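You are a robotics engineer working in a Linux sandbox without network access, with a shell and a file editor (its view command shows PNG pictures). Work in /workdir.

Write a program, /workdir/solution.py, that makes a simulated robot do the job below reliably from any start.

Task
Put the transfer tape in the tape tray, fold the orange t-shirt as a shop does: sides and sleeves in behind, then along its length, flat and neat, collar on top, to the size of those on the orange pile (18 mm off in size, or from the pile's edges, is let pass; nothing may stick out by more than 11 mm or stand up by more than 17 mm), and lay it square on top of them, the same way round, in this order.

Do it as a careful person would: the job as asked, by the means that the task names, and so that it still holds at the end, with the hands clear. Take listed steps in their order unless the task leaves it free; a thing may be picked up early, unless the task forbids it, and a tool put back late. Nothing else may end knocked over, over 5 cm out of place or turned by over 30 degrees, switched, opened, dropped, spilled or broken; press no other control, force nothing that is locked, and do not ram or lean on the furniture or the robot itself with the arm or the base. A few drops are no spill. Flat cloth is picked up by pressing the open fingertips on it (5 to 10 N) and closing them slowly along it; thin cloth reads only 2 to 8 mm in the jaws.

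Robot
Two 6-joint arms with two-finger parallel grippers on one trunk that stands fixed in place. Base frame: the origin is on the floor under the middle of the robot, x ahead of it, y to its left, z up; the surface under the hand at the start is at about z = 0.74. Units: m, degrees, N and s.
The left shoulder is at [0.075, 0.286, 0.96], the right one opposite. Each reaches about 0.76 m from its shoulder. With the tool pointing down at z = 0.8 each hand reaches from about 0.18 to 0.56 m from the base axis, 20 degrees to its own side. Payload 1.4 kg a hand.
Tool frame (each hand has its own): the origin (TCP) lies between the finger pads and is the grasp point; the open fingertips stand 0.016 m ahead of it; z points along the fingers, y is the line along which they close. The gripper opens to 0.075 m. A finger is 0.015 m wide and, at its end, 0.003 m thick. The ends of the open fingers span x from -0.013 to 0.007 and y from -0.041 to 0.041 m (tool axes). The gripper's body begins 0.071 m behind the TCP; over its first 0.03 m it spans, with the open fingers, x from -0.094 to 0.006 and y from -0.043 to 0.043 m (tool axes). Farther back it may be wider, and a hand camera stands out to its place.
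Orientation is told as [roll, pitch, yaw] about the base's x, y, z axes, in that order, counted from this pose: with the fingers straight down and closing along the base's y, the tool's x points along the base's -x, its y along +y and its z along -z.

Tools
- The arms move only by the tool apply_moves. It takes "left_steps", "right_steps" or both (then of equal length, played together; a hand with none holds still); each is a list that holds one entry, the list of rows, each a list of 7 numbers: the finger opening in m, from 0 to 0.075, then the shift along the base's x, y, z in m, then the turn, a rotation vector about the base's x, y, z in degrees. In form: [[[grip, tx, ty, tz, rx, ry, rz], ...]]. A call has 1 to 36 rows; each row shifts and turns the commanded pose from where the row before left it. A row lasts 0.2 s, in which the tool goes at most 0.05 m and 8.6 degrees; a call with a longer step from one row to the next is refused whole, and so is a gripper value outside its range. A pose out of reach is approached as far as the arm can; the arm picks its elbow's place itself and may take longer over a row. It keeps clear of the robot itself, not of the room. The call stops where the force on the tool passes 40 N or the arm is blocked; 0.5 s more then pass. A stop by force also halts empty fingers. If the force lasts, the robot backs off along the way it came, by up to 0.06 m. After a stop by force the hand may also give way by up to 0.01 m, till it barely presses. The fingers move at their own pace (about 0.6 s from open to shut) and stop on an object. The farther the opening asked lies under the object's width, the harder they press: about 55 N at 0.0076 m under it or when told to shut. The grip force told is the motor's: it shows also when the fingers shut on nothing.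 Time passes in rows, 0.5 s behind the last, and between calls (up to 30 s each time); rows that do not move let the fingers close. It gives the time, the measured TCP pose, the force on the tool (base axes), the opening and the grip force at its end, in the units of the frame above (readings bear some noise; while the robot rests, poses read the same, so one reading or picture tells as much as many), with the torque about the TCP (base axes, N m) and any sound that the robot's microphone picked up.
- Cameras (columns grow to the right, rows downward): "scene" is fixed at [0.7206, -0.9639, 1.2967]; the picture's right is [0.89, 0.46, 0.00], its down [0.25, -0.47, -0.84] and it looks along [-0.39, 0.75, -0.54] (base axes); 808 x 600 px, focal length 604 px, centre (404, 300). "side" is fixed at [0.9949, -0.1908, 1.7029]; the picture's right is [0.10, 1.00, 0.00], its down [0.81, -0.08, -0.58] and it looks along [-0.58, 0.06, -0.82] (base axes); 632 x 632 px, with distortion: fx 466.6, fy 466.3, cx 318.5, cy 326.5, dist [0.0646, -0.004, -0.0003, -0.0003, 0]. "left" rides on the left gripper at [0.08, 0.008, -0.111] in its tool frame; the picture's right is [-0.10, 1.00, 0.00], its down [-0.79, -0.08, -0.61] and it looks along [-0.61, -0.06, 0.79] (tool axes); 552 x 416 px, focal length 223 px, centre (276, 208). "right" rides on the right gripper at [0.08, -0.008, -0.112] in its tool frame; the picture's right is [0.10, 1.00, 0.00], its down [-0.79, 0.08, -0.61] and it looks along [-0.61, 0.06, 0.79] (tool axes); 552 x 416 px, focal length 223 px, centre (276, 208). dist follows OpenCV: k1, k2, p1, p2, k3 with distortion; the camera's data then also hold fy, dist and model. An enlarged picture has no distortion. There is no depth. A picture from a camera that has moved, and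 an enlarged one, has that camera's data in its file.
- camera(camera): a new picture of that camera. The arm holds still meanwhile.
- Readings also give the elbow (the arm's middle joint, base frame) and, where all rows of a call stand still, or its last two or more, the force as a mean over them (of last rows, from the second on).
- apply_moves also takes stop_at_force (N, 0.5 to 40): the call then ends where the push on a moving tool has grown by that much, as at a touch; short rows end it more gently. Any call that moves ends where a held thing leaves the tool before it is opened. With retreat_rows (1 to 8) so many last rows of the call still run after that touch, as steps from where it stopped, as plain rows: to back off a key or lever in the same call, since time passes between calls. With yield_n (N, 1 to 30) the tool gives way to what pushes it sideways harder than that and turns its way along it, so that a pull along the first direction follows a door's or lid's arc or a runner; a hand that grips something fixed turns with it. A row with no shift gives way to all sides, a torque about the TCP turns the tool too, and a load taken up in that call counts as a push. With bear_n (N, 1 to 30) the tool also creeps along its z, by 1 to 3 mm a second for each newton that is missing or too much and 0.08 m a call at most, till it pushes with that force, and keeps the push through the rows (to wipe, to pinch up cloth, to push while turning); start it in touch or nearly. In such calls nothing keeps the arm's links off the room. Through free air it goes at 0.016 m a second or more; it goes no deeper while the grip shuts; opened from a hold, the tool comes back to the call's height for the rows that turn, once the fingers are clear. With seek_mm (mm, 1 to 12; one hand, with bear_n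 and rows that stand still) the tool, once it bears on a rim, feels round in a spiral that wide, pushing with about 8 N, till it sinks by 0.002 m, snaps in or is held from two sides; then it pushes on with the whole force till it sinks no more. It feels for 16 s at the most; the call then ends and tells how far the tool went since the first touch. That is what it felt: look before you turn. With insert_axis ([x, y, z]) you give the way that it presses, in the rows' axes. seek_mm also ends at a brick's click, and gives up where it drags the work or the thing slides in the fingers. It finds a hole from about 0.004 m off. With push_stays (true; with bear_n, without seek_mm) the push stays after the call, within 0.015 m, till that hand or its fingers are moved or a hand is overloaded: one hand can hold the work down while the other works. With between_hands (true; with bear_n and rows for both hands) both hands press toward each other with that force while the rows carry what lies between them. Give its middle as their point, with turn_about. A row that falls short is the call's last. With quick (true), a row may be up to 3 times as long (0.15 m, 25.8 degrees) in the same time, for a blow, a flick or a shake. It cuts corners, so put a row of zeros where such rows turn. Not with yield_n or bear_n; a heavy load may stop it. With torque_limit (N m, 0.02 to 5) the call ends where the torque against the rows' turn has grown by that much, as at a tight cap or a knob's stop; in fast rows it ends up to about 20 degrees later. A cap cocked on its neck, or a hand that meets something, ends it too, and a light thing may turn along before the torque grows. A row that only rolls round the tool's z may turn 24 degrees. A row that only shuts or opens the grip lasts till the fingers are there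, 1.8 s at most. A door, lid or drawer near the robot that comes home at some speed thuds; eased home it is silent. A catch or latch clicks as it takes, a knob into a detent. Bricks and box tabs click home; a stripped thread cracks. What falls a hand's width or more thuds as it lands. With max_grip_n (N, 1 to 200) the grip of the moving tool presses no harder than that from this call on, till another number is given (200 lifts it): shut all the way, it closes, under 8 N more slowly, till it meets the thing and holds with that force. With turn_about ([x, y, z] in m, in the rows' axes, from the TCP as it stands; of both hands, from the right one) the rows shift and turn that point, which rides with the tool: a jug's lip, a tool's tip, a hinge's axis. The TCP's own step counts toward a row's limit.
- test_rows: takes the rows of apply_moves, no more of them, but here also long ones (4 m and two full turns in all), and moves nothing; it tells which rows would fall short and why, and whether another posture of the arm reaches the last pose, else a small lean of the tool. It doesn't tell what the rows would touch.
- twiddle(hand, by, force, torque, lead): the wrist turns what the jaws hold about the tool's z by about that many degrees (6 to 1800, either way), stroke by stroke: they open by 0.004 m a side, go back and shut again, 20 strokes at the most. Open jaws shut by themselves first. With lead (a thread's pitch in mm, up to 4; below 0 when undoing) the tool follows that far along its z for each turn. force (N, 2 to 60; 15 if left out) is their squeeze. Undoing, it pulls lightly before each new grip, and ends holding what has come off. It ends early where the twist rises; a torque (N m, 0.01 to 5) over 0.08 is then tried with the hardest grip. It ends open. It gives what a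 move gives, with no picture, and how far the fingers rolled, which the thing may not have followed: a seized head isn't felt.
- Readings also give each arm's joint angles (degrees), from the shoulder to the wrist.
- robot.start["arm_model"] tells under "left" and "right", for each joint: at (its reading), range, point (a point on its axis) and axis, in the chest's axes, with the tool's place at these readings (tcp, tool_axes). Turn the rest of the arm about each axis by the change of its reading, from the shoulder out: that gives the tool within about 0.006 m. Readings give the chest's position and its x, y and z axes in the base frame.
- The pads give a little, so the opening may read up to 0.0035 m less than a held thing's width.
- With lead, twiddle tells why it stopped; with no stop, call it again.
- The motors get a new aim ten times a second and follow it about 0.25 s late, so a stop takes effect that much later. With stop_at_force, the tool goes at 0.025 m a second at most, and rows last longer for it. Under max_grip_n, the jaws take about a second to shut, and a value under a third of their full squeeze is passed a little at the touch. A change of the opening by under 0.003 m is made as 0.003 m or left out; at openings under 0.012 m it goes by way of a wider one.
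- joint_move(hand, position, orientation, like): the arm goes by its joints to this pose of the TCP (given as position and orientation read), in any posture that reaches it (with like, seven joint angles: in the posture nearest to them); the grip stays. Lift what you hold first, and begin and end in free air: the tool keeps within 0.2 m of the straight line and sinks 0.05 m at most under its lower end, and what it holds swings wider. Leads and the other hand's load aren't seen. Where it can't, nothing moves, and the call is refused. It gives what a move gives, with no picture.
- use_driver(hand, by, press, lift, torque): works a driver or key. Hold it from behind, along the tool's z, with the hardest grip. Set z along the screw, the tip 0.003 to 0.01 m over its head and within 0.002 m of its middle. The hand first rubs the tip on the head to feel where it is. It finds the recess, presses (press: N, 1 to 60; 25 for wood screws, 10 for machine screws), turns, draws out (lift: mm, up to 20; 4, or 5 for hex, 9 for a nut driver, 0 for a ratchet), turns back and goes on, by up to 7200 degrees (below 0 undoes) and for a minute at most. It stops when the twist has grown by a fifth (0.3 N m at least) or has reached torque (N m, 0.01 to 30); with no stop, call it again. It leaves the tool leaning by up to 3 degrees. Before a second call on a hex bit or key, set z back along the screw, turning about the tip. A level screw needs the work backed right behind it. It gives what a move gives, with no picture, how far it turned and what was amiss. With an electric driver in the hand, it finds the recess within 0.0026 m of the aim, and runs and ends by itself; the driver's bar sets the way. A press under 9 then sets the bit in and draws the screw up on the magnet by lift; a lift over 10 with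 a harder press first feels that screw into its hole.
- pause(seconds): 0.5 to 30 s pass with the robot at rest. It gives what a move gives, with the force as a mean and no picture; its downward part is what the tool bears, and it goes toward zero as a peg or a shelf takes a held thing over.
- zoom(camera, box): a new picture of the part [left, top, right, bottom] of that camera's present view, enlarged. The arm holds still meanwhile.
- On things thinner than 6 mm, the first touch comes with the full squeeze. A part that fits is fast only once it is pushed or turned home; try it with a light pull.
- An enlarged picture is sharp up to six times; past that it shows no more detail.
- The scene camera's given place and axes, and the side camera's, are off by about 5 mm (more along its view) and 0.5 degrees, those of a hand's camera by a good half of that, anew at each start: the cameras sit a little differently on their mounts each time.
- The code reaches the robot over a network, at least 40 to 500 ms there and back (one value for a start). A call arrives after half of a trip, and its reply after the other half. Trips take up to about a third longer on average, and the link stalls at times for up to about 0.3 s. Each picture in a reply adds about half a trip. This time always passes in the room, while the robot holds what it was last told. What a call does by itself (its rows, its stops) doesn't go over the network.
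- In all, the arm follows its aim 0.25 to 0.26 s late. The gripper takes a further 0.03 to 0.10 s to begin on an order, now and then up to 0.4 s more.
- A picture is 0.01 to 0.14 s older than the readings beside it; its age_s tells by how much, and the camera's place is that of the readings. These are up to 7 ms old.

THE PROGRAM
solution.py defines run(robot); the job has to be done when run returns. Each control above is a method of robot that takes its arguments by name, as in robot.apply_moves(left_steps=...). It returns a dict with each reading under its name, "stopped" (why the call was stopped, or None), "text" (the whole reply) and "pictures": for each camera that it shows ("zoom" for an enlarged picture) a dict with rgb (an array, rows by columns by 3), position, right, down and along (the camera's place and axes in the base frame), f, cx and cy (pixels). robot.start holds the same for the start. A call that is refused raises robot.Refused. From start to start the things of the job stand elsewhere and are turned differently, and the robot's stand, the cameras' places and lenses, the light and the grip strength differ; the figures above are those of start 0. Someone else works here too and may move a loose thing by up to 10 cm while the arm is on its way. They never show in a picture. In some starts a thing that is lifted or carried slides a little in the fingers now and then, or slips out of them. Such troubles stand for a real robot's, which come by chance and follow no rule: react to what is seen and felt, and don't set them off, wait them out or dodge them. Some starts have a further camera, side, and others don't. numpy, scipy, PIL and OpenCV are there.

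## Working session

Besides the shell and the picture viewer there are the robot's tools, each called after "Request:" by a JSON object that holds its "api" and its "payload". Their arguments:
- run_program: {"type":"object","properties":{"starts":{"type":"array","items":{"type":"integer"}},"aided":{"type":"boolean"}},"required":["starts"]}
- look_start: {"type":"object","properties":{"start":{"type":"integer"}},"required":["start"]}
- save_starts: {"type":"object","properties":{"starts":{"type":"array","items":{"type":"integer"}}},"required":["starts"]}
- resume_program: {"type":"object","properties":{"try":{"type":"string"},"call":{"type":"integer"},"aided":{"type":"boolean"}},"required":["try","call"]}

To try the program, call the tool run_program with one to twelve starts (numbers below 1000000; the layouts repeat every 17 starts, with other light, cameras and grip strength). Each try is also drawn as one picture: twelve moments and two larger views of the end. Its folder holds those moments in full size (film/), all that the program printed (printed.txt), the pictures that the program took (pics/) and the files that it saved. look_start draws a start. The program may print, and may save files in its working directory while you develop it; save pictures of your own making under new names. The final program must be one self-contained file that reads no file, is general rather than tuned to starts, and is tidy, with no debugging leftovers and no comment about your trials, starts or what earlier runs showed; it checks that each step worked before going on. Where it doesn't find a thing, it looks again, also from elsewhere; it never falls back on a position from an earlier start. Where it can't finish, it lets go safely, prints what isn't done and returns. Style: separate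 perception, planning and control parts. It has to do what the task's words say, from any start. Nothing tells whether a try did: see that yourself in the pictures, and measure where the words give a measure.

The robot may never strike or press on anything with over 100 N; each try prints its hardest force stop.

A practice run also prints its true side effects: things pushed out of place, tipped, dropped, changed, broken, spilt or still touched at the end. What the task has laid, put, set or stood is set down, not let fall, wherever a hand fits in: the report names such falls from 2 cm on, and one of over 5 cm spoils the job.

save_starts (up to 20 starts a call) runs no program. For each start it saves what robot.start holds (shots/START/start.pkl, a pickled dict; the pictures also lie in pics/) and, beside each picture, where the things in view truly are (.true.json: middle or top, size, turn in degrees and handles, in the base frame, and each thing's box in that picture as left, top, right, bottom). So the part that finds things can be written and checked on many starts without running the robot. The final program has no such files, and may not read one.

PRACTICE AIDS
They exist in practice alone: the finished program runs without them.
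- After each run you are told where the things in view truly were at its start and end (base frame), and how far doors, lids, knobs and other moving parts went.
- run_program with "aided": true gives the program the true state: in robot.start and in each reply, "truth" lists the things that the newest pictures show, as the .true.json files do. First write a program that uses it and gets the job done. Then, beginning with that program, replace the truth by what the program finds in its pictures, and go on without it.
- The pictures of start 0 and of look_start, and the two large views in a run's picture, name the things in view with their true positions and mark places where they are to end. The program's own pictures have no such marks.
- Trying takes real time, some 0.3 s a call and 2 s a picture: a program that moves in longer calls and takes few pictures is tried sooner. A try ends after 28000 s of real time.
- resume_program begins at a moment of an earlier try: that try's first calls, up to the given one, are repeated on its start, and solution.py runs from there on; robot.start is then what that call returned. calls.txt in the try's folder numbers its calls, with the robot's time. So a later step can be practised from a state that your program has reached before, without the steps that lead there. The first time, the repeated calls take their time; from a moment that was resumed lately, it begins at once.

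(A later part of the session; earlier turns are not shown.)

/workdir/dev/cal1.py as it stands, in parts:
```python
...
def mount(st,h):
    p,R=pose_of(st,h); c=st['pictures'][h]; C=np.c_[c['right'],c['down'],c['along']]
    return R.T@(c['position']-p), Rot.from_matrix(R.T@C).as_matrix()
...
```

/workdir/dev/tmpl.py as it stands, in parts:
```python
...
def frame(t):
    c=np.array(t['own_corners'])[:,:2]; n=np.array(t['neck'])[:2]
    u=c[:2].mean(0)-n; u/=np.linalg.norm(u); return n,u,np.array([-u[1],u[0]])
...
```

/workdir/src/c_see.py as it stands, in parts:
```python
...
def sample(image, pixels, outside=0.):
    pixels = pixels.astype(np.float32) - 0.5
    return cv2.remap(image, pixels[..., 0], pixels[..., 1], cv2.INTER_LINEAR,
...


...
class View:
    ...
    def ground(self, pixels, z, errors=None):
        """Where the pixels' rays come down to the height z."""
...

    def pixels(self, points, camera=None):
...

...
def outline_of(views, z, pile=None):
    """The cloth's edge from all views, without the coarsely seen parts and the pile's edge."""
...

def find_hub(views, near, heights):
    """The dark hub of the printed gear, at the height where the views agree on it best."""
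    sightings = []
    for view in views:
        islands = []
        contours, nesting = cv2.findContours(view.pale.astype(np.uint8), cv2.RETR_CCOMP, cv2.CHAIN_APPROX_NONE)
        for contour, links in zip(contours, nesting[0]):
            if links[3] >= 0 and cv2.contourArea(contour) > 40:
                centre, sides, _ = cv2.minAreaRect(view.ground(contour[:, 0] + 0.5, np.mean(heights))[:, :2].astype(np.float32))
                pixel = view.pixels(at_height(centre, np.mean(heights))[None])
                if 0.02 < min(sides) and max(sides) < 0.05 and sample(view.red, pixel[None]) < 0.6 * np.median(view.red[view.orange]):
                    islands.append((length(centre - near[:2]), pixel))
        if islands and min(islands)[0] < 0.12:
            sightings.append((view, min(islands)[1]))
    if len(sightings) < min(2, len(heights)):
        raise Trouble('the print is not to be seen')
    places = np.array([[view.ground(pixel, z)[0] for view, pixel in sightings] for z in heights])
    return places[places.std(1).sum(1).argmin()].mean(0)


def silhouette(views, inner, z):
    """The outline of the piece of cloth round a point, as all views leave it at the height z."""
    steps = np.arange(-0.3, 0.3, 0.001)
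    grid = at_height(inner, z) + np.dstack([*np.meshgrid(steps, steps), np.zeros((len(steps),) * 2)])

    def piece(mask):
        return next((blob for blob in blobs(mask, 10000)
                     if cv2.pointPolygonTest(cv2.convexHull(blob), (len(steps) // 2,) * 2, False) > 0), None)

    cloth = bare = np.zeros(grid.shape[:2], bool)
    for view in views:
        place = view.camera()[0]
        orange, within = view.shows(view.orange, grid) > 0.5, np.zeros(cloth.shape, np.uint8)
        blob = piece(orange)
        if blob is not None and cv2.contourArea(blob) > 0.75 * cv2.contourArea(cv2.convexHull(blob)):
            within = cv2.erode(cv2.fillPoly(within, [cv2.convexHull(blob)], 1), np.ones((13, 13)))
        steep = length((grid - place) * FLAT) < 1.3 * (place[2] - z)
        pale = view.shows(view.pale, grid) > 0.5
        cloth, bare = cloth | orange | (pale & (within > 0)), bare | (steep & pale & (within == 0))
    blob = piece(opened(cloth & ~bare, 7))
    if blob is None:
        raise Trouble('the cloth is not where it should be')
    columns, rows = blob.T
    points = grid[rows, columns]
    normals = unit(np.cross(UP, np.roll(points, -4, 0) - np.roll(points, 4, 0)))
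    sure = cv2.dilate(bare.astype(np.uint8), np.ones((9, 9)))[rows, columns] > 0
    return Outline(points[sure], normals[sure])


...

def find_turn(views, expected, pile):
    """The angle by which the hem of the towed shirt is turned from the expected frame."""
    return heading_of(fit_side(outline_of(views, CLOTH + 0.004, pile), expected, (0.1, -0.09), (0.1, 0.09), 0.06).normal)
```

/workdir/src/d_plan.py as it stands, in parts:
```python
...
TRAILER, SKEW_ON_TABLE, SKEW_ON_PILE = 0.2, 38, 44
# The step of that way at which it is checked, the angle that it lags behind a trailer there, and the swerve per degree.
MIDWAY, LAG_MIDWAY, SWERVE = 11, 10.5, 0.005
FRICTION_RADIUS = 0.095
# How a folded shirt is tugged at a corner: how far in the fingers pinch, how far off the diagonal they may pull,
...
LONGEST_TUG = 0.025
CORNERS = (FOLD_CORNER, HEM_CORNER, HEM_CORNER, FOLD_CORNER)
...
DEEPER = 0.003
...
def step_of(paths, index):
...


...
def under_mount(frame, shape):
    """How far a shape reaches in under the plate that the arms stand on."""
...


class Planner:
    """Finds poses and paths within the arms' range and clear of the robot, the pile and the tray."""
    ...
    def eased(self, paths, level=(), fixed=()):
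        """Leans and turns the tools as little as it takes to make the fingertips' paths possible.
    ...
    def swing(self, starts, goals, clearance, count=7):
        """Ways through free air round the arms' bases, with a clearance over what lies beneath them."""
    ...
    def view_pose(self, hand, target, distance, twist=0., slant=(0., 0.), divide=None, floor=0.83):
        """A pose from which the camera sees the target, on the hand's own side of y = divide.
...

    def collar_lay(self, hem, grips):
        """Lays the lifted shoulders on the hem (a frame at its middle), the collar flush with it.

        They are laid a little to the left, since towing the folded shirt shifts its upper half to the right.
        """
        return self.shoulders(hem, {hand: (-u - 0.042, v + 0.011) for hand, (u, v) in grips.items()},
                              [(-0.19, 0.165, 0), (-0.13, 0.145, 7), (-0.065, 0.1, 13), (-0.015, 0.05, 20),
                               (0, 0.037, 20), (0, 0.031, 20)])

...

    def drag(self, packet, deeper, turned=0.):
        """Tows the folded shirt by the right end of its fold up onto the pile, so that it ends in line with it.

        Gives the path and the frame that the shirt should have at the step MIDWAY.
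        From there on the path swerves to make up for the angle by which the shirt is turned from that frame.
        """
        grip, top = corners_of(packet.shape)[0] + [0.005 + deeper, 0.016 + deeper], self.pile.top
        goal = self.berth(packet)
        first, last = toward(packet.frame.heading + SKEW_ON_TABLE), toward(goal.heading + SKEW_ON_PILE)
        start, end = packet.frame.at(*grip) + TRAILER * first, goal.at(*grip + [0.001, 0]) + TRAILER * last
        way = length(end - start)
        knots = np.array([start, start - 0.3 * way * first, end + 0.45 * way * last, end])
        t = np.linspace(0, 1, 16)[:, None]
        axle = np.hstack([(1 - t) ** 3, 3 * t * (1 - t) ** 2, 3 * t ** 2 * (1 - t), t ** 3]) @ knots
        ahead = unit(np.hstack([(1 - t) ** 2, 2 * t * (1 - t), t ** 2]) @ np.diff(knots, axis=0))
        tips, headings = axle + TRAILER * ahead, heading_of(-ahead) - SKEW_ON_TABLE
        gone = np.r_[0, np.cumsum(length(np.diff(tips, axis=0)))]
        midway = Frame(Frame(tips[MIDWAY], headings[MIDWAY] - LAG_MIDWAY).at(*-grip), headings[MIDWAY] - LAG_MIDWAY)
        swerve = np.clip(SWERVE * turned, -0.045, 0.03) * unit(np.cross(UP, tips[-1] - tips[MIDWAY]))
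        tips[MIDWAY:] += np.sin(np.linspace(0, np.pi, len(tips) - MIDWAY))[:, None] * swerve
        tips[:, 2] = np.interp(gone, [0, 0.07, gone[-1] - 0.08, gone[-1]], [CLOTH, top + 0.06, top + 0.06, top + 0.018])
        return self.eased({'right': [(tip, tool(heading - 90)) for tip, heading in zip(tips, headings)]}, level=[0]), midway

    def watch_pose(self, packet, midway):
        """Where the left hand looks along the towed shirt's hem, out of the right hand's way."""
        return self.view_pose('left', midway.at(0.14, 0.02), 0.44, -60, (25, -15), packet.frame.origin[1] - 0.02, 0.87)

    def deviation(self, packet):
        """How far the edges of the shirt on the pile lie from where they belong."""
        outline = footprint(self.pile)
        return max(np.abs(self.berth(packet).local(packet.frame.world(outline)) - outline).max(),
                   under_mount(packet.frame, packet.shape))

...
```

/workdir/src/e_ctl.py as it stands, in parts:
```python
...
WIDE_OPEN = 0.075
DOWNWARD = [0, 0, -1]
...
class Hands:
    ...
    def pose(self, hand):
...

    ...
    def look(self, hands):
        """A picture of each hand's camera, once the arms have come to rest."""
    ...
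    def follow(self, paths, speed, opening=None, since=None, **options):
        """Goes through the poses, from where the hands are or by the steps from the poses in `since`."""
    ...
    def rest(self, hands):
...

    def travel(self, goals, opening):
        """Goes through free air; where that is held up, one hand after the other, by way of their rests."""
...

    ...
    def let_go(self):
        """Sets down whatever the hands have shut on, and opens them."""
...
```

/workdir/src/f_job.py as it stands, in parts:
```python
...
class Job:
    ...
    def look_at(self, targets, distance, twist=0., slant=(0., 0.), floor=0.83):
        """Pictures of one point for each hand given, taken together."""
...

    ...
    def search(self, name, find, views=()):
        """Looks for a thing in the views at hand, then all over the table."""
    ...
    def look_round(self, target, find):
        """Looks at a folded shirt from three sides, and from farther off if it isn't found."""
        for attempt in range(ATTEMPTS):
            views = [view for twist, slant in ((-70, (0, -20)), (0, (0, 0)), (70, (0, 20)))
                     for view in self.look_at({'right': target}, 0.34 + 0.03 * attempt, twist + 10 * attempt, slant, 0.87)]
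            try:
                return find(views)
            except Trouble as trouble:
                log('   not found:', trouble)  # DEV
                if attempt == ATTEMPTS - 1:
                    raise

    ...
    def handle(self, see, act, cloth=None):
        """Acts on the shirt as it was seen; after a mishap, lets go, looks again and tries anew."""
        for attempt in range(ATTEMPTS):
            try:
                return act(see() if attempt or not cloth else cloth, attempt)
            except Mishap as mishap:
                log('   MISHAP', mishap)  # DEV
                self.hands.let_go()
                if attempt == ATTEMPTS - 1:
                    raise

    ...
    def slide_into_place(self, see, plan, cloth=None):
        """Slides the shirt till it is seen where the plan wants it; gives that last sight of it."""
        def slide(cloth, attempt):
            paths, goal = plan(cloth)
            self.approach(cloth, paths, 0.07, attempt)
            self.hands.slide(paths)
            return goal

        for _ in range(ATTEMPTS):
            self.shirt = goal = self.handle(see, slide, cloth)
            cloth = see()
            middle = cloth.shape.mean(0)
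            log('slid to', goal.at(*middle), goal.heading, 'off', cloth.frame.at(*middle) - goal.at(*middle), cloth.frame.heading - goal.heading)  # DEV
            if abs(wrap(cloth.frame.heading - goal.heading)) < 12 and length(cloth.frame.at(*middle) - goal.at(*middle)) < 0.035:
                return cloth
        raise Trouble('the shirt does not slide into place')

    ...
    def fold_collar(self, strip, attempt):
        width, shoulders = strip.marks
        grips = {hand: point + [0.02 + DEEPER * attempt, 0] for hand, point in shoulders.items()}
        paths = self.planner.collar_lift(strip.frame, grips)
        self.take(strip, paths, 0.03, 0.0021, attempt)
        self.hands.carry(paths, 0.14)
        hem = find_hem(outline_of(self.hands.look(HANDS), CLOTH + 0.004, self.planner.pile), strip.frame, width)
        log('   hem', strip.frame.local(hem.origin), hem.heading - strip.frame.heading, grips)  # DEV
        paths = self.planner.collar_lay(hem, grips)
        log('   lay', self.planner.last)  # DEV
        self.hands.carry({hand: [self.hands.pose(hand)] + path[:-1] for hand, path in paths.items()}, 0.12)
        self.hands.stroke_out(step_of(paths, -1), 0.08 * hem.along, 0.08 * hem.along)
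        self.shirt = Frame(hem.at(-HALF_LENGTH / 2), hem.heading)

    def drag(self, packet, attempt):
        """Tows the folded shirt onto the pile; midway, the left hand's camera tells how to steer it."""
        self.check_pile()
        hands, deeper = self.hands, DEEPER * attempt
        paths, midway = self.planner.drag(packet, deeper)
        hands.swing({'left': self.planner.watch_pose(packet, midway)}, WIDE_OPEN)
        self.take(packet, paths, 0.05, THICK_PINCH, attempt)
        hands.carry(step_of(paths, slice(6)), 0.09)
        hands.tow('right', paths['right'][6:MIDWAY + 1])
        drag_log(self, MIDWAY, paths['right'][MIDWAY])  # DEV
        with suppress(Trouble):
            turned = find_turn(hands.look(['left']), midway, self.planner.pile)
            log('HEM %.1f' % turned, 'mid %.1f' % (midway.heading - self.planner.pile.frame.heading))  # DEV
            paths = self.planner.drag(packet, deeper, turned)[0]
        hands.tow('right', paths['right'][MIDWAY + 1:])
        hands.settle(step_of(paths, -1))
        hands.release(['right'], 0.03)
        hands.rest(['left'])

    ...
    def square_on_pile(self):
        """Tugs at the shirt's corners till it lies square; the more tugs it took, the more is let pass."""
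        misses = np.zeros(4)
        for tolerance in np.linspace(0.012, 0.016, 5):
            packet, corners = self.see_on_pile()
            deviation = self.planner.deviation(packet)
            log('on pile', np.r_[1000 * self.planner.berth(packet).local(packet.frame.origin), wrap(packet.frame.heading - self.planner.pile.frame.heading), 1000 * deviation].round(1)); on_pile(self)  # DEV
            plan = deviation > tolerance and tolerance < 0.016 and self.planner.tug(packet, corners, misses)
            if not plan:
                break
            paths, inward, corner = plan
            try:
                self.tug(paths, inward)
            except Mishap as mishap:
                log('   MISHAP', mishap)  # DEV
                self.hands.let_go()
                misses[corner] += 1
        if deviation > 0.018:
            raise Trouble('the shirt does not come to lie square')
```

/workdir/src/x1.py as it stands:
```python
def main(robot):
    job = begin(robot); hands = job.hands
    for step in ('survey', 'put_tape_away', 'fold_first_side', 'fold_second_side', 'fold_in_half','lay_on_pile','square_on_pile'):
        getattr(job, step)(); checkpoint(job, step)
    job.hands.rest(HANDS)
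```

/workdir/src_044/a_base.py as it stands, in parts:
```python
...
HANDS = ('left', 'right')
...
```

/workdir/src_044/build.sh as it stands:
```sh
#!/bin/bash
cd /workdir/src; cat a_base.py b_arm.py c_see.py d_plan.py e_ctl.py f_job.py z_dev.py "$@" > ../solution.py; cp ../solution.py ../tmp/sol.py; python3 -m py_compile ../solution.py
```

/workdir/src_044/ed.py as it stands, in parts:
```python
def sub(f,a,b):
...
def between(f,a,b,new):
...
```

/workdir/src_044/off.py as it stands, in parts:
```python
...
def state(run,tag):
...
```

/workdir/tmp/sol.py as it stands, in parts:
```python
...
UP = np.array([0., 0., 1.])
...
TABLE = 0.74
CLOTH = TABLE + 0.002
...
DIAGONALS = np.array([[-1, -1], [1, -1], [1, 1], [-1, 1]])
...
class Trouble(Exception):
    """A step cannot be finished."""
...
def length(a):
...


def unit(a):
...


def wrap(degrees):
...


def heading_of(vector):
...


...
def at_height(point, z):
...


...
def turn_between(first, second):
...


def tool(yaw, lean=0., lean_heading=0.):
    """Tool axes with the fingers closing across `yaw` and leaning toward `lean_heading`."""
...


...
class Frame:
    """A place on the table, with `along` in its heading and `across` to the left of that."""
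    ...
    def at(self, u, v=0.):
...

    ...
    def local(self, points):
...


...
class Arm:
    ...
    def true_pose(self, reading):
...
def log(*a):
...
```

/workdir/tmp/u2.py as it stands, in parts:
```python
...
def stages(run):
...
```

View /workdir/tmp/m.png

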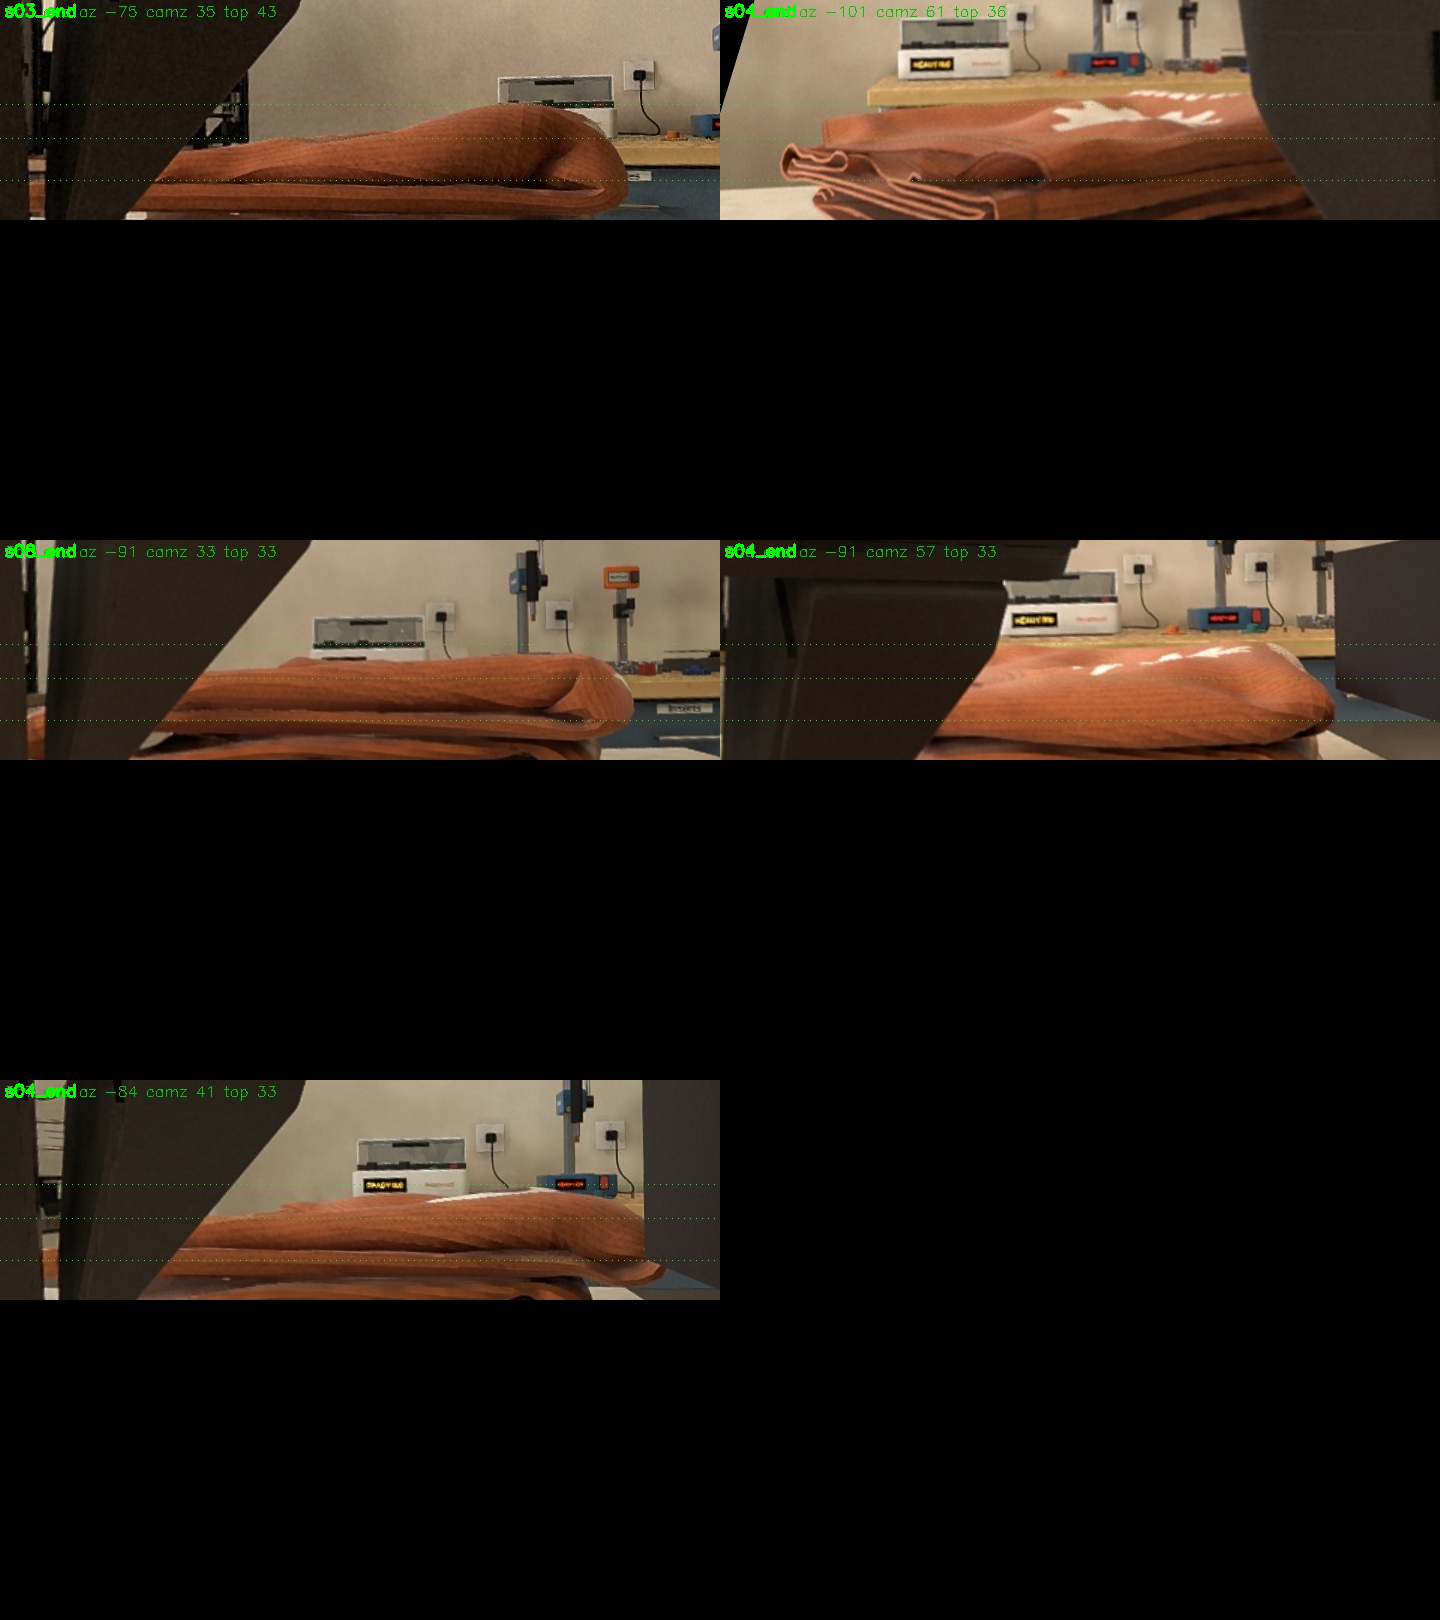

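```bash
cd /workdir; cat > tmp/y7.py <<'EOF'
import re,glob,sys,numpy as np
np.set_printoptions(precision=2,suppress=True,linewidth=200)
R=[]
for d in sorted(sum([glob.glob(f'/workdir/runs/{r}_start*') for r in sys.argv[1:]],[])):
    L=open(d+'/log.txt').read()
    m=re.search(r'ONPILE mid (\[.*?\]) (\S+) ADCB (\[\[.*?\]\]) neck (\[.*?\]) (\S+)',L)
    if not m: continue
    mid,th,c,neck,top=[eval(x) for x in m.groups()]; c=np.array(c)
    S=float(re.findall(r'^strip.*width (\S+)',L,re.M)[-1]); P=[float(x) for x in re.findall(r'^packet.*\[([\d.]+) +([\d.]+)',L,re.M)[-1]]
    T=re.findall(r"TRUTH.*'neck': \[\[(.*?), (.*?), (.*?)\]\]} (\S+)",L); T=np.array(T,float)
    hem=(c[1]+c[2])/2
    R.append([1000*top-781,neck[0]-hem[0],neck[1]-hem[1],1000*S,1000*P[0],1000*P[1],1000*T[1,3]-740,1000*T[-1,3]-740,T[1,1],c[2,0]-c[3,0],c[1,0]-c[0,0],c[3,1]-c[0,1]]); print(d[14:],np.array(R[-1]))
R=np.array(R); names='top neck_u neck_v S Pl Pw striptop packtop stripneckv lenL lenR foldw'.split()
for i,n in enumerate(names): print(n,R[:,i].mean().round(1),R[:,i].std().round(1),np.corrcoef(R[:,0],R[:,i])[0,1].round(2),np.polyfit(R[:,i],R[:,0],1)[0].round(2))
EOF
ls runs | cut -c1-3 | uniq -c | tail -14 | tr '\n' ' '; python3 tmp/y7.py 044 049 054
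```

```text
      1 041       1 042      12 043      12 044       1 045       1 046       1 047       1 048      12 049       1 050       1 051       1 052       1 053      12 054 044_start362 [ 33.  -12.5  -6.  198.4 248.7 218.6  33.   38.    0.  233.  227.  197. ]
044_start363 [ 40.  -35.  -15.5 196.7 244.2 216.1  25.   42.   -4.  233.  233.  201. ]
044_start364 [ 34.  -33.  -34.  197.8 247.1 221.2  30.   35.   -3.  234.  238.  207. ]
044_start365 [ 39.  -23.  -23.5 195.9 238.6 223.7  33.   41.   -8.  229.  240.  197. ]
044_start366 [ 34.  -10.5  -9.5 196.5 230.5 201.6  31.   54.   -2.  226.  218.  196. ]
044_start367 [ 34.  -30.5  -9.  204.9 244.5 220.   35.   37.    6.  234.  237.  205. ]
044_start368 [ 46.  -18.5   4.5 156.9 243.2 188.7  36.   53.   -3.  228.  182.  154. ]
044_start369 [ 33.  -16.5 -27.5 205.2 240.2 217.5  37.   43.  -10.  228.  231.  204. ]
044_start370 [ 33.  -22.  -27.  203.2 239.3 211.8  36.   57.   -4.  230.  236.  196. ]
044_start371 [ 34.   -7.5 -19.  196.2 241.1 224.6  27.   46.   -2.  223.  215.  197. ]
044_start372 [ 34.  -21.  -19.  202.2 237.9 220.8  23.   44.    5.  219.  233.  190. ]
044_start373 [ 35.  -20.5 -14.5 202.6 243.7 219.3  26.   41.   -7.  228.  232.  194. ]
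049_start379 [ 36.  -16.  -13.5 199.8 238.  222.5  31.   40.   -1.  230.  233.  194. ]
049_start380 [ 39.  -18.  -10.5 201.7 242.6 228.6  30.   45.    1.  228.  225.  206. ]
049_start381 [ 38.  -28.  -17.  202.2 241.3 225.7  27.   44.    1.  231.  238.  207. ]
049_start382 [ 38.  -12.  -33.  201.9 244.4 219.1  28.   42.   -7.  227.  232.  200. ]
049_start383 [ 31.  -17.5 -14.  195.4 239.  208.   30.   42.   -2.  226.  233.  199. ]
049_start384 [ 37.  -27.  -11.5 203.8 241.7 228.1  32.   37.    5.  231.  238.  204. ]
049_start385 [ 36.  -17.5 -14.5 202.4 237.6 224.   28.   38.    1.  231.  231.  205. ]
049_start386 [ 34.  -33.5 -26.  202.2 249.1 219.9  28.   42.  -10.  240.  244.  201. ]
049_start387 [ 33.  -20.  -18.5 197.  234.9 214.5  29.   53.    0.  234.  233.  197. ]
049_start388 [ 34.  -17.  -12.  199.4 244.8 229.2  38.   36.    0.  230.  223.  207. ]
049_start389 [ 40.  -20.5 -23.  203.8 248.9 222.5  29.   42.   -3.  227.  231.  186. ]
049_start390 [ 38.  -24.5 -14.5 202.7 242.  217.7  31.   40.   -1.  228.  235.  199. ]
054_start391 [ 38.  -22.   -6.  199.4 236.9 209.   28.   53.   -8.  233.  230.  187. ]
054_start392 [ 37.  -16.5  -5.  203.9 236.8 217.   31.   41.   -7.  227.  234.  190. ]
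054_start393 [ 35.  -25.5  -8.  198.3 243.9 222.   39.   46.   -1.  234.  237.  201. ]
054_start394 [ 34.    3.   -5.  197.6 239.9 213.2  40.   56.   -9.  222.  213.  194. ]
054_start395 [ 39.  -26.5   2.  196.  245.7 220.8  31.   41.   -2.  239.  224.  199. ]
054_start400 [ 34.  -12.   -3.5 195.2 241.1 206.5  27.   39.   -1.  230.  225.  192. ]
054_start401 [ 38.  -21.5  13.5 205.2 236.6 236.1  21.   40.    4.  230.  229.  210. ]
054_start402 [ 31.   -7.    4.  196.7 243.8 215.8  34.   40.   -2.  230.  226.  196. ]
054_start403 [ 35.  -16.   -7.  208.3 239.9 220.6  33.   39.   -7.  236.  228.  205. ]
054_start405 [ 33.  -15.  -12.  198.9 246.1 218.2  23.   43.  -10.  237.  222.  203. ]
054_start406 [ 38.  -20.5 -15.5 203.8 240.5 228.9  27.   47.   -9.  231.  235.  201. ]
054_start407 [ 37.  -16.   -2.  206.8 243.4 221.2  37.   51.   -6.  234.  233.  201. ]
top 35.9 3.0 1.0 1.0
neck_u -19.4 7.7 -0.29 -0.11
neck_v -12.6 10.3 0.19 0.05
S 199.4 8.0 -0.43 -0.16
Pl 241.6 4.1 0.08 0.06
Pw 218.7 8.5 -0.07 -0.02
striptop 30.7 4.6 -0.09 -0.06
packtop 43.6 5.8 0.11 0.06
stripneckv -2.9 4.4 -0.01 -0.01
lenL 230.3 4.4 0.0 0.0
lenR 229.3 10.4 -0.33 -0.09
foldw 197.8 9.4 -0.45 -0.14
```

```bash
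cd /workdir; cp -r src src_054; cd src; cat > /tmp/e1.py <<'EOF'
import sys; sys.path.insert(0,'/workdir/src')
from ed import *
between('c_see.py','def find_turn(',None,'''def find_drift(views, expected, pile):
    """How far the last corner of the towed shirt lies to the left of a frame that points out of that corner."""
    points = expected.local(outline_of(views, CLOTH + 0.004, pile).points)
    points = points[length(points) < 0.07]
    if len(points) < 8 or points[:, 0].max() < -0.035:
        raise Trouble('the corner of the shirt is not in view')
    return points[points[:, 0].argmax(), 1]


''')
sub('d_plan.py','''# The step of that way at which it is checked, the angle that it lags behind a trailer there, and the swerve per degree.
MIDWAY, LAG_MIDWAY, SWERVE = 11, 10.5, 0.005
''','''# The step of that way at which it is checked, the angle that it lags behind a trailer there, and its last corner then.
MIDWAY, LAG_MIDWAY, LAST_CORNER = 11, 10.5, (0.078, 0.112)
''')
sub('d_plan.py','def drag(self, packet, deeper, turned=0.):','def drag(self, packet, deeper, drift=0.):')
sub('d_plan.py','''        Gives the path and the frame that the shirt should have at the step MIDWAY.
        From there on the path swerves to make up for the angle by which the shirt is turned from that frame.
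''','''        Gives the path, and a frame at the place that the shirt's last corner should have at the step MIDWAY.
        From there on the path swerves to make up for that corner's drift to the side.
''')
sub('d_plan.py','''        midway = Frame(Frame(tips[MIDWAY], headings[MIDWAY] - LAG_MIDWAY).at(*-grip), headings[MIDWAY] - LAG_MIDWAY)
        swerve = np.clip(SWERVE * turned, -0.045, 0.03) * unit(np.cross(UP, tips[-1] - tips[MIDWAY]))
''','''        hitch = Frame(tips[MIDWAY], headings[MIDWAY] - LAG_MIDWAY)
        swerve = np.clip(drift, -0.04, 0.02) * unit(np.cross(UP, tips[-1] - tips[MIDWAY]))
''')
sub('d_plan.py','''        return self.eased({'right': [(tip, tool(heading - 90)) for tip, heading in zip(tips, headings)]}, level=[0]), midway
''','''        path = [(tip, tool(heading - 90)) for tip, heading in zip(tips, headings)]
        return self.eased({'right': path}, level=[0]), Frame(hitch.at(*LAST_CORNER - grip), hitch.heading + 45)
''')
sub('d_plan.py','''    def watch_pose(self, packet, midway):
        """Where the left hand looks along the towed shirt's hem, out of the right hand's way."""
        return self.view_pose('left', midway.at(0.14, 0.02), 0.44, -60, (25, -15), packet.frame.origin[1] - 0.02, 0.87)
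''','''    def watch_pose(self, packet, corner):
        """Where the left hand looks at the towed shirt's last corner, out of the right hand's way."""
        return self.view_pose('left', corner.at(-0.02, -0.1), 0.44, -60, (25, -15), packet.frame.origin[1] - 0.02, 0.87)
''')
sub('d_plan.py','''                   under_mount(packet.frame, packet.shape))''','''                   under_mount(packet.frame, packet.shape) - 0.016)''')
sub('d_plan.py','def collar_lay(self, hem, grips):','def collar_lay(self, hem, grips, deeper):')
sub('d_plan.py','{hand: (-u - 0.042, v + 0.011) for hand, (u, v) in grips.items()}','{hand: (-u - 0.044 - 2 * deeper, v + 0.011) for hand, (u, v) in grips.items()}')
sub('f_job.py','self.planner.collar_lay(hem, grips)','self.planner.collar_lay(hem, grips, DEEPER * attempt)')
sub('f_job.py','''        paths, midway = self.planner.drag(packet, deeper)
        hands.swing({'left': self.planner.watch_pose(packet, midway)}, WIDE_OPEN)''','''        paths, corner = self.planner.drag(packet, deeper)
        hands.swing({'left': self.planner.watch_pose(packet, corner)}, WIDE_OPEN)''')
sub('f_job.py','''            turned = find_turn(hands.look(['left']), midway, self.planner.pile)
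            log('HEM %.1f' % turned, 'mid %.1f' % (midway.heading - self.planner.pile.frame.heading))  # DEV
            paths = self.planner.drag(packet, deeper, turned)[0]''','''            drift = find_drift(hands.look(['left']), corner, self.planner.pile)
            log('HEM %.1f' % (1000 * drift), 'mid %.1f' % (corner.heading - 45 - self.planner.pile.frame.heading))  # DEV
            paths = self.planner.drag(packet, deeper, drift)[0]''')
sub('f_job.py','np.linspace(0.012, 0.016, 5)','np.linspace(0.013, 0.016, 5)')
EOF
python3 /tmp/e1.py; ./build.sh x1.py; cd ..; cat > tmp/y8.py <<'EOF'
import sys; sys.path.insert(0,'/workdir/src'); sys.path.insert(0,'/workdir/tmp')
from off import *
from u2 import stages
sol.log=lambda *a:None
for d in sorted(glob.glob(f'/workdir/runs/054_start*')):
    run=d.split('/')[-1]; arms,views,cp,strips,packs=stages(run); st=state(run,'lay_on_pile')
    pl=Planner(arms); pl.pile=st['pile']; packet=st['state']['packet']
    paths,c=pl.drag(packet,0)
    l=[v for v in views if cp['fold_in_half']<v.call<=cp['lay_on_pile'] and v.hand=='left'][-1]
    w=pl.watch_pose(packet,c)
    print(run,'%.1f'%(1000*find_drift([l],c,pl.pile)),'old',5*float(re.search(r'HEM (\S+)',open(d+'/log.txt').read()).group(1)), (w[0]-arms['left'].true_pose(l.reading)[0]).round(3), turn_between(w[1],arms['left'].true_pose(l.reading)[1]).round())
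EOF
python3 tmp/y8.py
```

```text
054_start391 -17.5 old -20.5 [-0.004  0.006 -0.001] [-0.  0.  0.]
054_start392 4.1 old 1.5 [-0.002  0.006 -0.001] [-0. -0. -0.]
054_start393 -3.6 old -6.5 [-0.005  0.005 -0.004] [-0.  0. -0.]
054_start394 -3.8 old 29.0 [-0.054 -0.003 -0.022] [-1. 11. -5.]
054_start395 -27.6 old -20.0 [-0.054 -0.002 -0.021] [ 0. 11. -5.]
054_start400 3.5 old 3.0 [ 0.012 -0.007  0.023] [-5. -5.  1.]
054_start401 -18.5 old -27.0 [-0.004  0.009 -0.004] [-0. -0.  0.]
054_start402 9.6 old 0.0 [-0.007  0.007 -0.005] [ 0. -0.  0.]
054_start403 -18.9 old -16.5 [-0.004  0.008 -0.003] [-0. -0.  0.]
054_start405 -21.9 old -15.5 [-0.059 -0.014 -0.016] [-1. 12. -3.]
054_start406 -16.9 old -19.0 [ 0.009 -0.01   0.029] [-5. -4.  1.]
054_start407 -9.6 old -6.0 [0.006 0.005 0.006] [-4. 10.  9.]
```

```bash
cd /workdir/src; sed -i 's/corner.at(-0.02, -0.1), 0.44/corner.at(-0.02, -0.11), 0.44/' d_plan.py
cat > g_run.py <<'EOF'

def run(robot):
    job = Job(robot)
    steps = {'find the things': job.survey,
             'put the tape in its tray': job.put_tape_away,
             'fold the first side in': job.fold_first_side,
             'fold the second side in': job.fold_second_side,
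             'fold the shirt along its length': job.fold_in_half,
             'lay it on the pile': job.lay_on_pile,
             'square it on the pile': job.square_on_pile}
    try:
        for name, step in list(steps.items()):
            step()
            print(f'Done: {name}.')
            del steps[name]
    except Exception as trouble:  # Whatever it is, the hands still have to let go.
        print(f'Stopped: {trouble}. Not done: {"; ".join(steps)}.')
    try:
        job.hands.let_go()
        job.hands.rest(HANDS)
    except robot.Refused as refusal:
        print(f'The hands could not be moved clear: {refusal}')
EOF
cat > final.sh <<'EOF'
#!/bin/bash
cd /workdir/src; cat a_base.py b_arm.py c_see.py d_plan.py e_ctl.py f_job.py g_run.py | grep -v '# DEV$' > ../tmp/final.py
python3 -m py_compile ../tmp/final.py && awk 'length > 120 {print FILENAME": "FNR": "length}' ../tmp/final.py
[ "$1" = go ] && cp ../tmp/final.py ../solution.py
EOF
chmod +x final.sh; ./final.sh; python3 -m pyflakes ../tmp/final.py; python3 -m pycodestyle --version; grep -n -E '.{121,}' a_base.py b_arm.py c_see.py d_plan.py e_ctl.py f_job.py | grep -v '# DEV$'
```

```text
../tmp/final.py: 558: 128
../tmp/final.py: 560: 134
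../tmp/final.py: 686: 122
../tmp/final.py: 890: 126
../tmp/final.py: 981: 121
../tmp/final.py: 1011: 121
../tmp/final.py: 1049: 128
../tmp/final.py: 1174: 123
../tmp/final.py: 1179: 131
../tmp/final.py: 1221: 128
../tmp/final.py: 1229: 126
../tmp/final.py: 1244: 124
../tmp/final.py: 1256: 126
../tmp/final.py: 1295: 123
../tmp/final.py: 1443: 129
c_see.py:322:                centre, sides, _ = cv2.minAreaRect(view.ground(contour[:, 0] + 0.5, np.mean(heights))[:, :2].astype(np.float32))
c_see.py:324:                if 0.02 < min(sides) and max(sides) < 0.05 and sample(view.red, pixel[None]) < 0.6 * np.median(view.red[view.orange]):
c_see.py:452:    middle = Frame(shirt.at(*(left.point + right.point) / 2), shirt.heading + heading_of(left.normal - right.normal) - 90)
d_plan.py:177:        """Paths of fingertips that bear on the cloth at (u, v, yaw), and draw it taut, while it passes through the frames."""
d_plan.py:270:        """Where the folded shirt belongs: on the pile, a little way out where its fold would touch the robot's mount."""
d_plan.py:300:        return self.view_pose('left', corner.at(-0.02, -0.11), 0.44, -60, (25, -15), packet.frame.origin[1] - 0.02, 0.87)
d_plan.py:340:        end = tip + unit(ways[best]) * min(length(ways[best]), LONGEST_TUG) + CORNERS[best].slack * DIAGONALS[best] @ frame.axes
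e_ctl.py:127:        self.follow({hand: [(at_height(path[-1][0], self.pose(hand)[0][2]), path[-1][1])] for hand, path in paths.items()},
e_ctl.py:132:        """Pinches up at least this thickness of cloth and lifts it a little; the hands shift by `creep` while the fingers shut."""
e_ctl.py:177:            self.follow({hand: [(at_height(tip, floors[hand] + 0.01), self.pose(hand)[1])] for hand, tip in tips.items()}, 0.08)
e_ctl.py:185:        self.follow({hand: [(tip + distance * unit(UP - 2 * axes[:, 2]), axes)] for hand, (tip, axes) in poses.items()}, 0.12)
f_job.py:9:CLOTH_LOOKS = ((60, (5, 0), 0.32), (-20, (0, 0), 0.34), (100, (20, 10), 0.32), (-70, (0, -10), 0.36), (20, (25, -10), 0.38))
f_job.py:21:        self.hands.travel({hand: self.planner.view_pose(hand, at_height(target, TABLE), distance, twist, slant, divide, floor)
f_job.py:61:                     for view in self.look_at({'right': target}, 0.34 + 0.03 * attempt, twist + 10 * attempt, slant, 0.87)]
f_job.py:225:            if abs(wrap(cloth.frame.heading - goal.heading)) < 12 and length(cloth.frame.at(*middle) - goal.at(*middle)) < 0.035:
python3.13: No module named pyflakes
python3.13: No module named pycodestyle
```

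```bash
cd /workdir/src; cat > /tmp/e2.py <<'EOF'
import sys; sys.path.insert(0,'/workdir/src')
from ed import *
between('c_see.py','def find_hub(','def silhouette(','''def print_islands(view, z):
    """The dark round spots that a pale print encloses: their places at the height z, and their pixels."""
    contours, nesting = cv2.findContours(view.pale.astype(np.uint8), cv2.RETR_CCOMP, cv2.CHAIN_APPROX_NONE)
    for index, contour in enumerate(contours):
        if nesting[0, index, 3] >= 0 and cv2.contourArea(contour) > 40:
            centre, sides, _ = cv2.minAreaRect(view.ground(contour[:, 0] + 0.5, z)[:, :2].astype(np.float32))
            pixel = view.pixels(at_height(centre, z)[None])
            dark = sample(view.red, pixel[None]) < 0.6 * np.median(view.red[view.orange])
            if dark and 0.02 < min(sides) and max(sides) < 0.05:
                yield np.array(centre), pixel


def find_hub(views, near, heights):
    """The dark hub of the printed gear, at the height where the views agree on it best."""
    sightings = []
    for view in views:
        islands = {length(centre - near[:2]): pixel for centre, pixel in print_islands(view, np.mean(heights))}
        if islands and min(islands) < 0.12:
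            sightings.append((view, islands[min(islands)]))
    if len(sightings) < min(2, len(heights)):
        raise Trouble('the print is not to be seen')
    places = np.array([[view.ground(pixel, z)[0] for view, pixel in sightings] for z in heights])
    return places[places.std(1).sum(1).argmin()].mean(0)


''')
sub('c_see.py','''    middle = Frame(shirt.at(*(left.point + right.point) / 2), shirt.heading + heading_of(left.normal - right.normal) - 90)
''','''    heading = shirt.heading + heading_of(left.normal - right.normal) - 90
    middle = Frame(shirt.at(*(left.point + right.point) / 2), heading)
''')
sub('d_plan.py','"""Paths of fingertips that bear on the cloth at (u, v, yaw), and draw it taut, while it passes through the frames."""','"""Paths of fingertips that bear on the cloth at (u, v, yaw) and keep it taut on its way through the frames."""')
sub('d_plan.py','"""Where the folded shirt belongs: on the pile, a little way out where its fold would touch the robot\'s mount."""','"""Where the folded shirt belongs: on the pile, a little way out if its fold would touch the robot\'s mount."""')
sub('d_plan.py','''        return self.view_pose('left', corner.at(-0.02, -0.11), 0.44, -60, (25, -15), packet.frame.origin[1] - 0.02, 0.87)
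''','''        return self.view_pose('left', corner.at(-0.02, -0.11), 0.44, twist=-60, slant=(25, -15),
                              divide=packet.frame.origin[1] - 0.02, floor=0.87)
''')
sub('d_plan.py','''        end = tip + unit(ways[best]) * min(length(ways[best]), LONGEST_TUG) + CORNERS[best].slack * DIAGONALS[best] @ frame.axes
''','''        slack = CORNERS[best].slack * DIAGONALS[best] @ frame.axes
        end = tip + unit(ways[best]) * min(length(ways[best]), LONGEST_TUG) + slack
''')
sub('e_ctl.py','''        self.follow({hand: [(at_height(path[-1][0], self.pose(hand)[0][2]), path[-1][1])] for hand, path in paths.items()},
                    0.05, bear_n=4, insert_axis=DOWNWARD)
''','''        ends = {hand: [(at_height(tip, self.pose(hand)[0][2]), axes)] for hand, (tip, axes) in step_of(paths, -1).items()}
        self.follow(ends, 0.05, bear_n=4, insert_axis=DOWNWARD)
''')
sub('e_ctl.py','''        ends = {hand: [(at_height(tip, self.pose(hand)[0][2]), axes)] for hand, (tip, axes) in step_of(paths, -1).items()}
        self.follow(ends, 0.05''','''        ends = {hand: [(at_height(tip, self.pose(hand)[0][2]), axes)]
                for hand, (tip, axes) in step_of(paths, -1).items()}
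        self.follow(ends, 0.05''')
sub('e_ctl.py','"""Pinches up at least this thickness of cloth and lifts it a little; the hands shift by `creep` while the fingers shut."""','"""Pinches up at least this thickness of cloth and lifts it a little; the hands `creep` as the fingers shut."""')
sub('e_ctl.py','''            self.follow({hand: [(at_height(tip, floors[hand] + 0.01), self.pose(hand)[1])] for hand, tip in tips.items()}, 0.08)
''','''            self.follow({hand: [(at_height(tip, floors[hand] + 0.01), self.pose(hand)[1])]
                         for hand, tip in tips.items()}, 0.08)
''')
sub('e_ctl.py','''        self.follow({hand: [(tip + distance * unit(UP - 2 * axes[:, 2]), axes)] for hand, (tip, axes) in poses.items()}, 0.12)
''','''        self.follow({hand: [(tip + distance * unit(UP - 2 * axes[:, 2]), axes)]
                     for hand, (tip, axes) in poses.items()}, 0.12)
''')
sub('f_job.py','''CLOTH_LOOKS = ((60, (5, 0), 0.32), (-20, (0, 0), 0.34), (100, (20, 10), 0.32), (-70, (0, -10), 0.36), (20, (25, -10), 0.38))
''','''# Looks at the shirt on its way: twist of the tool, slant and distance.
CLOTH_LOOKS = ((60, (5, 0), 0.32), (-20, (0, 0), 0.34), (100, (20, 10), 0.32), (-70, (0, -10), 0.36),
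               (20, (25, -10), 0.38))
# Looks at a folded shirt: twist of the tool and slant.
PACKET_LOOKS = ((-70, (0, -20)), (0, (0, 0)), (70, (0, 20)))
''')
sub('f_job.py','''        self.hands.travel({hand: self.planner.view_pose(hand, at_height(target, TABLE), distance, twist, slant, divide, floor)
                           for hand, target in targets.items()}, WIDE_OPEN)
''','''        poses = {hand: self.planner.view_pose(hand, at_height(target, TABLE), distance, twist, slant, divide, floor)
                 for hand, target in targets.items()}
        self.hands.travel(poses, WIDE_OPEN)
''')
sub('f_job.py','''            views = [view for twist, slant in ((-70, (0, -20)), (0, (0, 0)), (70, (0, 20)))
                     for view in self.look_at({'right': target}, 0.34 + 0.03 * attempt, twist + 10 * attempt, slant, 0.87)]
            try:
                return find(views)
            except Trouble as trouble:
                log('   not found:', trouble)  # DEV
''','''            views = [self.look_at({'right': target}, 0.34 + 0.03 * attempt, twist + 10 * attempt, slant, 0.87)[0]
                     for twist, slant in PACKET_LOOKS]
            try:
                return find(views)
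            except Trouble:
                log('   not found:', __import__('sys').exc_info()[1])  # DEV
''')
sub('f_job.py','''            if abs(wrap(cloth.frame.heading - goal.heading)) < 12 and length(cloth.frame.at(*middle) - goal.at(*middle)) < 0.035:
''','''            if (abs(wrap(cloth.frame.heading - goal.heading)) < 12
                    and length(cloth.frame.at(*middle) - goal.at(*middle)) < 0.035):
''')
sub('f_job.py','''            except Mishap as mishap:
                log('   MISHAP', mishap)  # DEV
                self.hands.let_go()
                if''','''            except Mishap as mishap:
                log('   MISHAP', mishap)  # DEV
                print(f'A try failed: {mishap}.')
                self.hands.let_go()
                if''')
sub('f_job.py','''            except Mishap as mishap:
                log('   MISHAP', mishap)  # DEV
                self.hands.let_go()
                misses''','''            except Mishap as mishap:
                log('   MISHAP', mishap)  # DEV
                print(f'A tug failed: {mishap}.')
                self.hands.let_go()
                misses''')
EOF
python3 /tmp/e2.py; ./final.sh; cat > ../tmp/unused.py <<'EOF'
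import ast,re,collections
src=open('/workdir/tmp/final.py').read(); t=ast.parse(src)
loads=collections.Counter()
for n in ast.walk(t):
    if isinstance(n,ast.Name) and isinstance(n.ctx,ast.Load): loads[n.id]+=1
    if isinstance(n,ast.Attribute) and isinstance(n.ctx,ast.Load): loads[n.attr]+=1
for n in ast.walk(t):
    if isinstance(n,(ast.FunctionDef,ast.ClassDef)) and not loads[n.name] and n.name not in('run','__init__'): print('def',n.name)
    if isinstance(n,ast.Attribute) and isinstance(n.ctx,ast.Store) and not loads[n.attr]: print('attr',n.attr)
    if isinstance(n,(ast.Import,ast.ImportFrom)):
        for a in n.names:
            if not loads[a.asname or a.name]: print('import',a.name)
for n in t.body:
    if isinstance(n,ast.Assign):
        for x in ast.walk(n):
            if isinstance(x,ast.Name) and isinstance(x.ctx,ast.Store) and not loads[x.id]: print('const',x.id)
for f in ast.walk(t):
    if isinstance(f,ast.FunctionDef):
        L={x.id for x in ast.walk(f) if isinstance(x,ast.Name) and isinstance(x.ctx,ast.Load)}
        S={x.id for x in ast.walk(f) if isinstance(x,ast.Name) and isinstance(x.ctx,ast.Store)}|{a.arg for a in f.args.args}|{h.name for h in ast.walk(f) if isinstance(h,ast.ExceptHandler) and h.name}
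        if S-L-{'_','self'}: print('local',f.name,S-L-{'_','self'})
import builtins
defined={x.id for x in ast.walk(t) if isinstance(x,ast.Name) and isinstance(x.ctx,ast.Store)}|{n.name for n in ast.walk(t) if isinstance(n,(ast.FunctionDef,ast.ClassDef,ast.ExceptHandler))}|{a.arg for a in ast.walk(t) if isinstance(a,ast.arg)}|{a.asname or a.name for a in ast.walk(t) if isinstance(a,ast.alias)}|set(dir(builtins))
print('undefined',{x.id for x in ast.walk(t) if isinstance(x,ast.Name)}-defined)
EOF
python3 ../tmp/unused.py; wc -l ../tmp/final.py; grep -n -B2 -A2 '^# -----' ../tmp/final.py | head -60
```

```text
def turn_between
const COLLAR_POINT
const SHOULDER_IN
local strip_slide {'cost'}
undefined set()
1576 ../tmp/final.py
46-
47-
48:# ---------------------------------------------------------------- geometry
49-
50-def dot(a, b):
--
150-
151-
152:# ---------------------------------------------------------------- the arms' build
153-
154-FINGERTIP = np.array([-0.002, 0, 0.016])
--
235-
236-
237:# ---------------------------------------------------------------- perception
238-
239-CELL = 0.004
--
719-
720-
721:# ---------------------------------------------------------------- planning
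722-
723-MOUNTING_PLATE = (np.array([0, 0, 0.875]), np.array([0.18, 0.44, 0.015]))
--
1059-        return self.eased({'right': [(point, axes) for point in path]}, level=range(len(path))), inward, best
1060-
1061:# ---------------------------------------------------------------- control
1062-
1063-ROW_TIME = 0.2
--
1245-
1246-
1247:# ---------------------------------------------------------------- the job
1248-
1249-ATTEMPTS = 4
```

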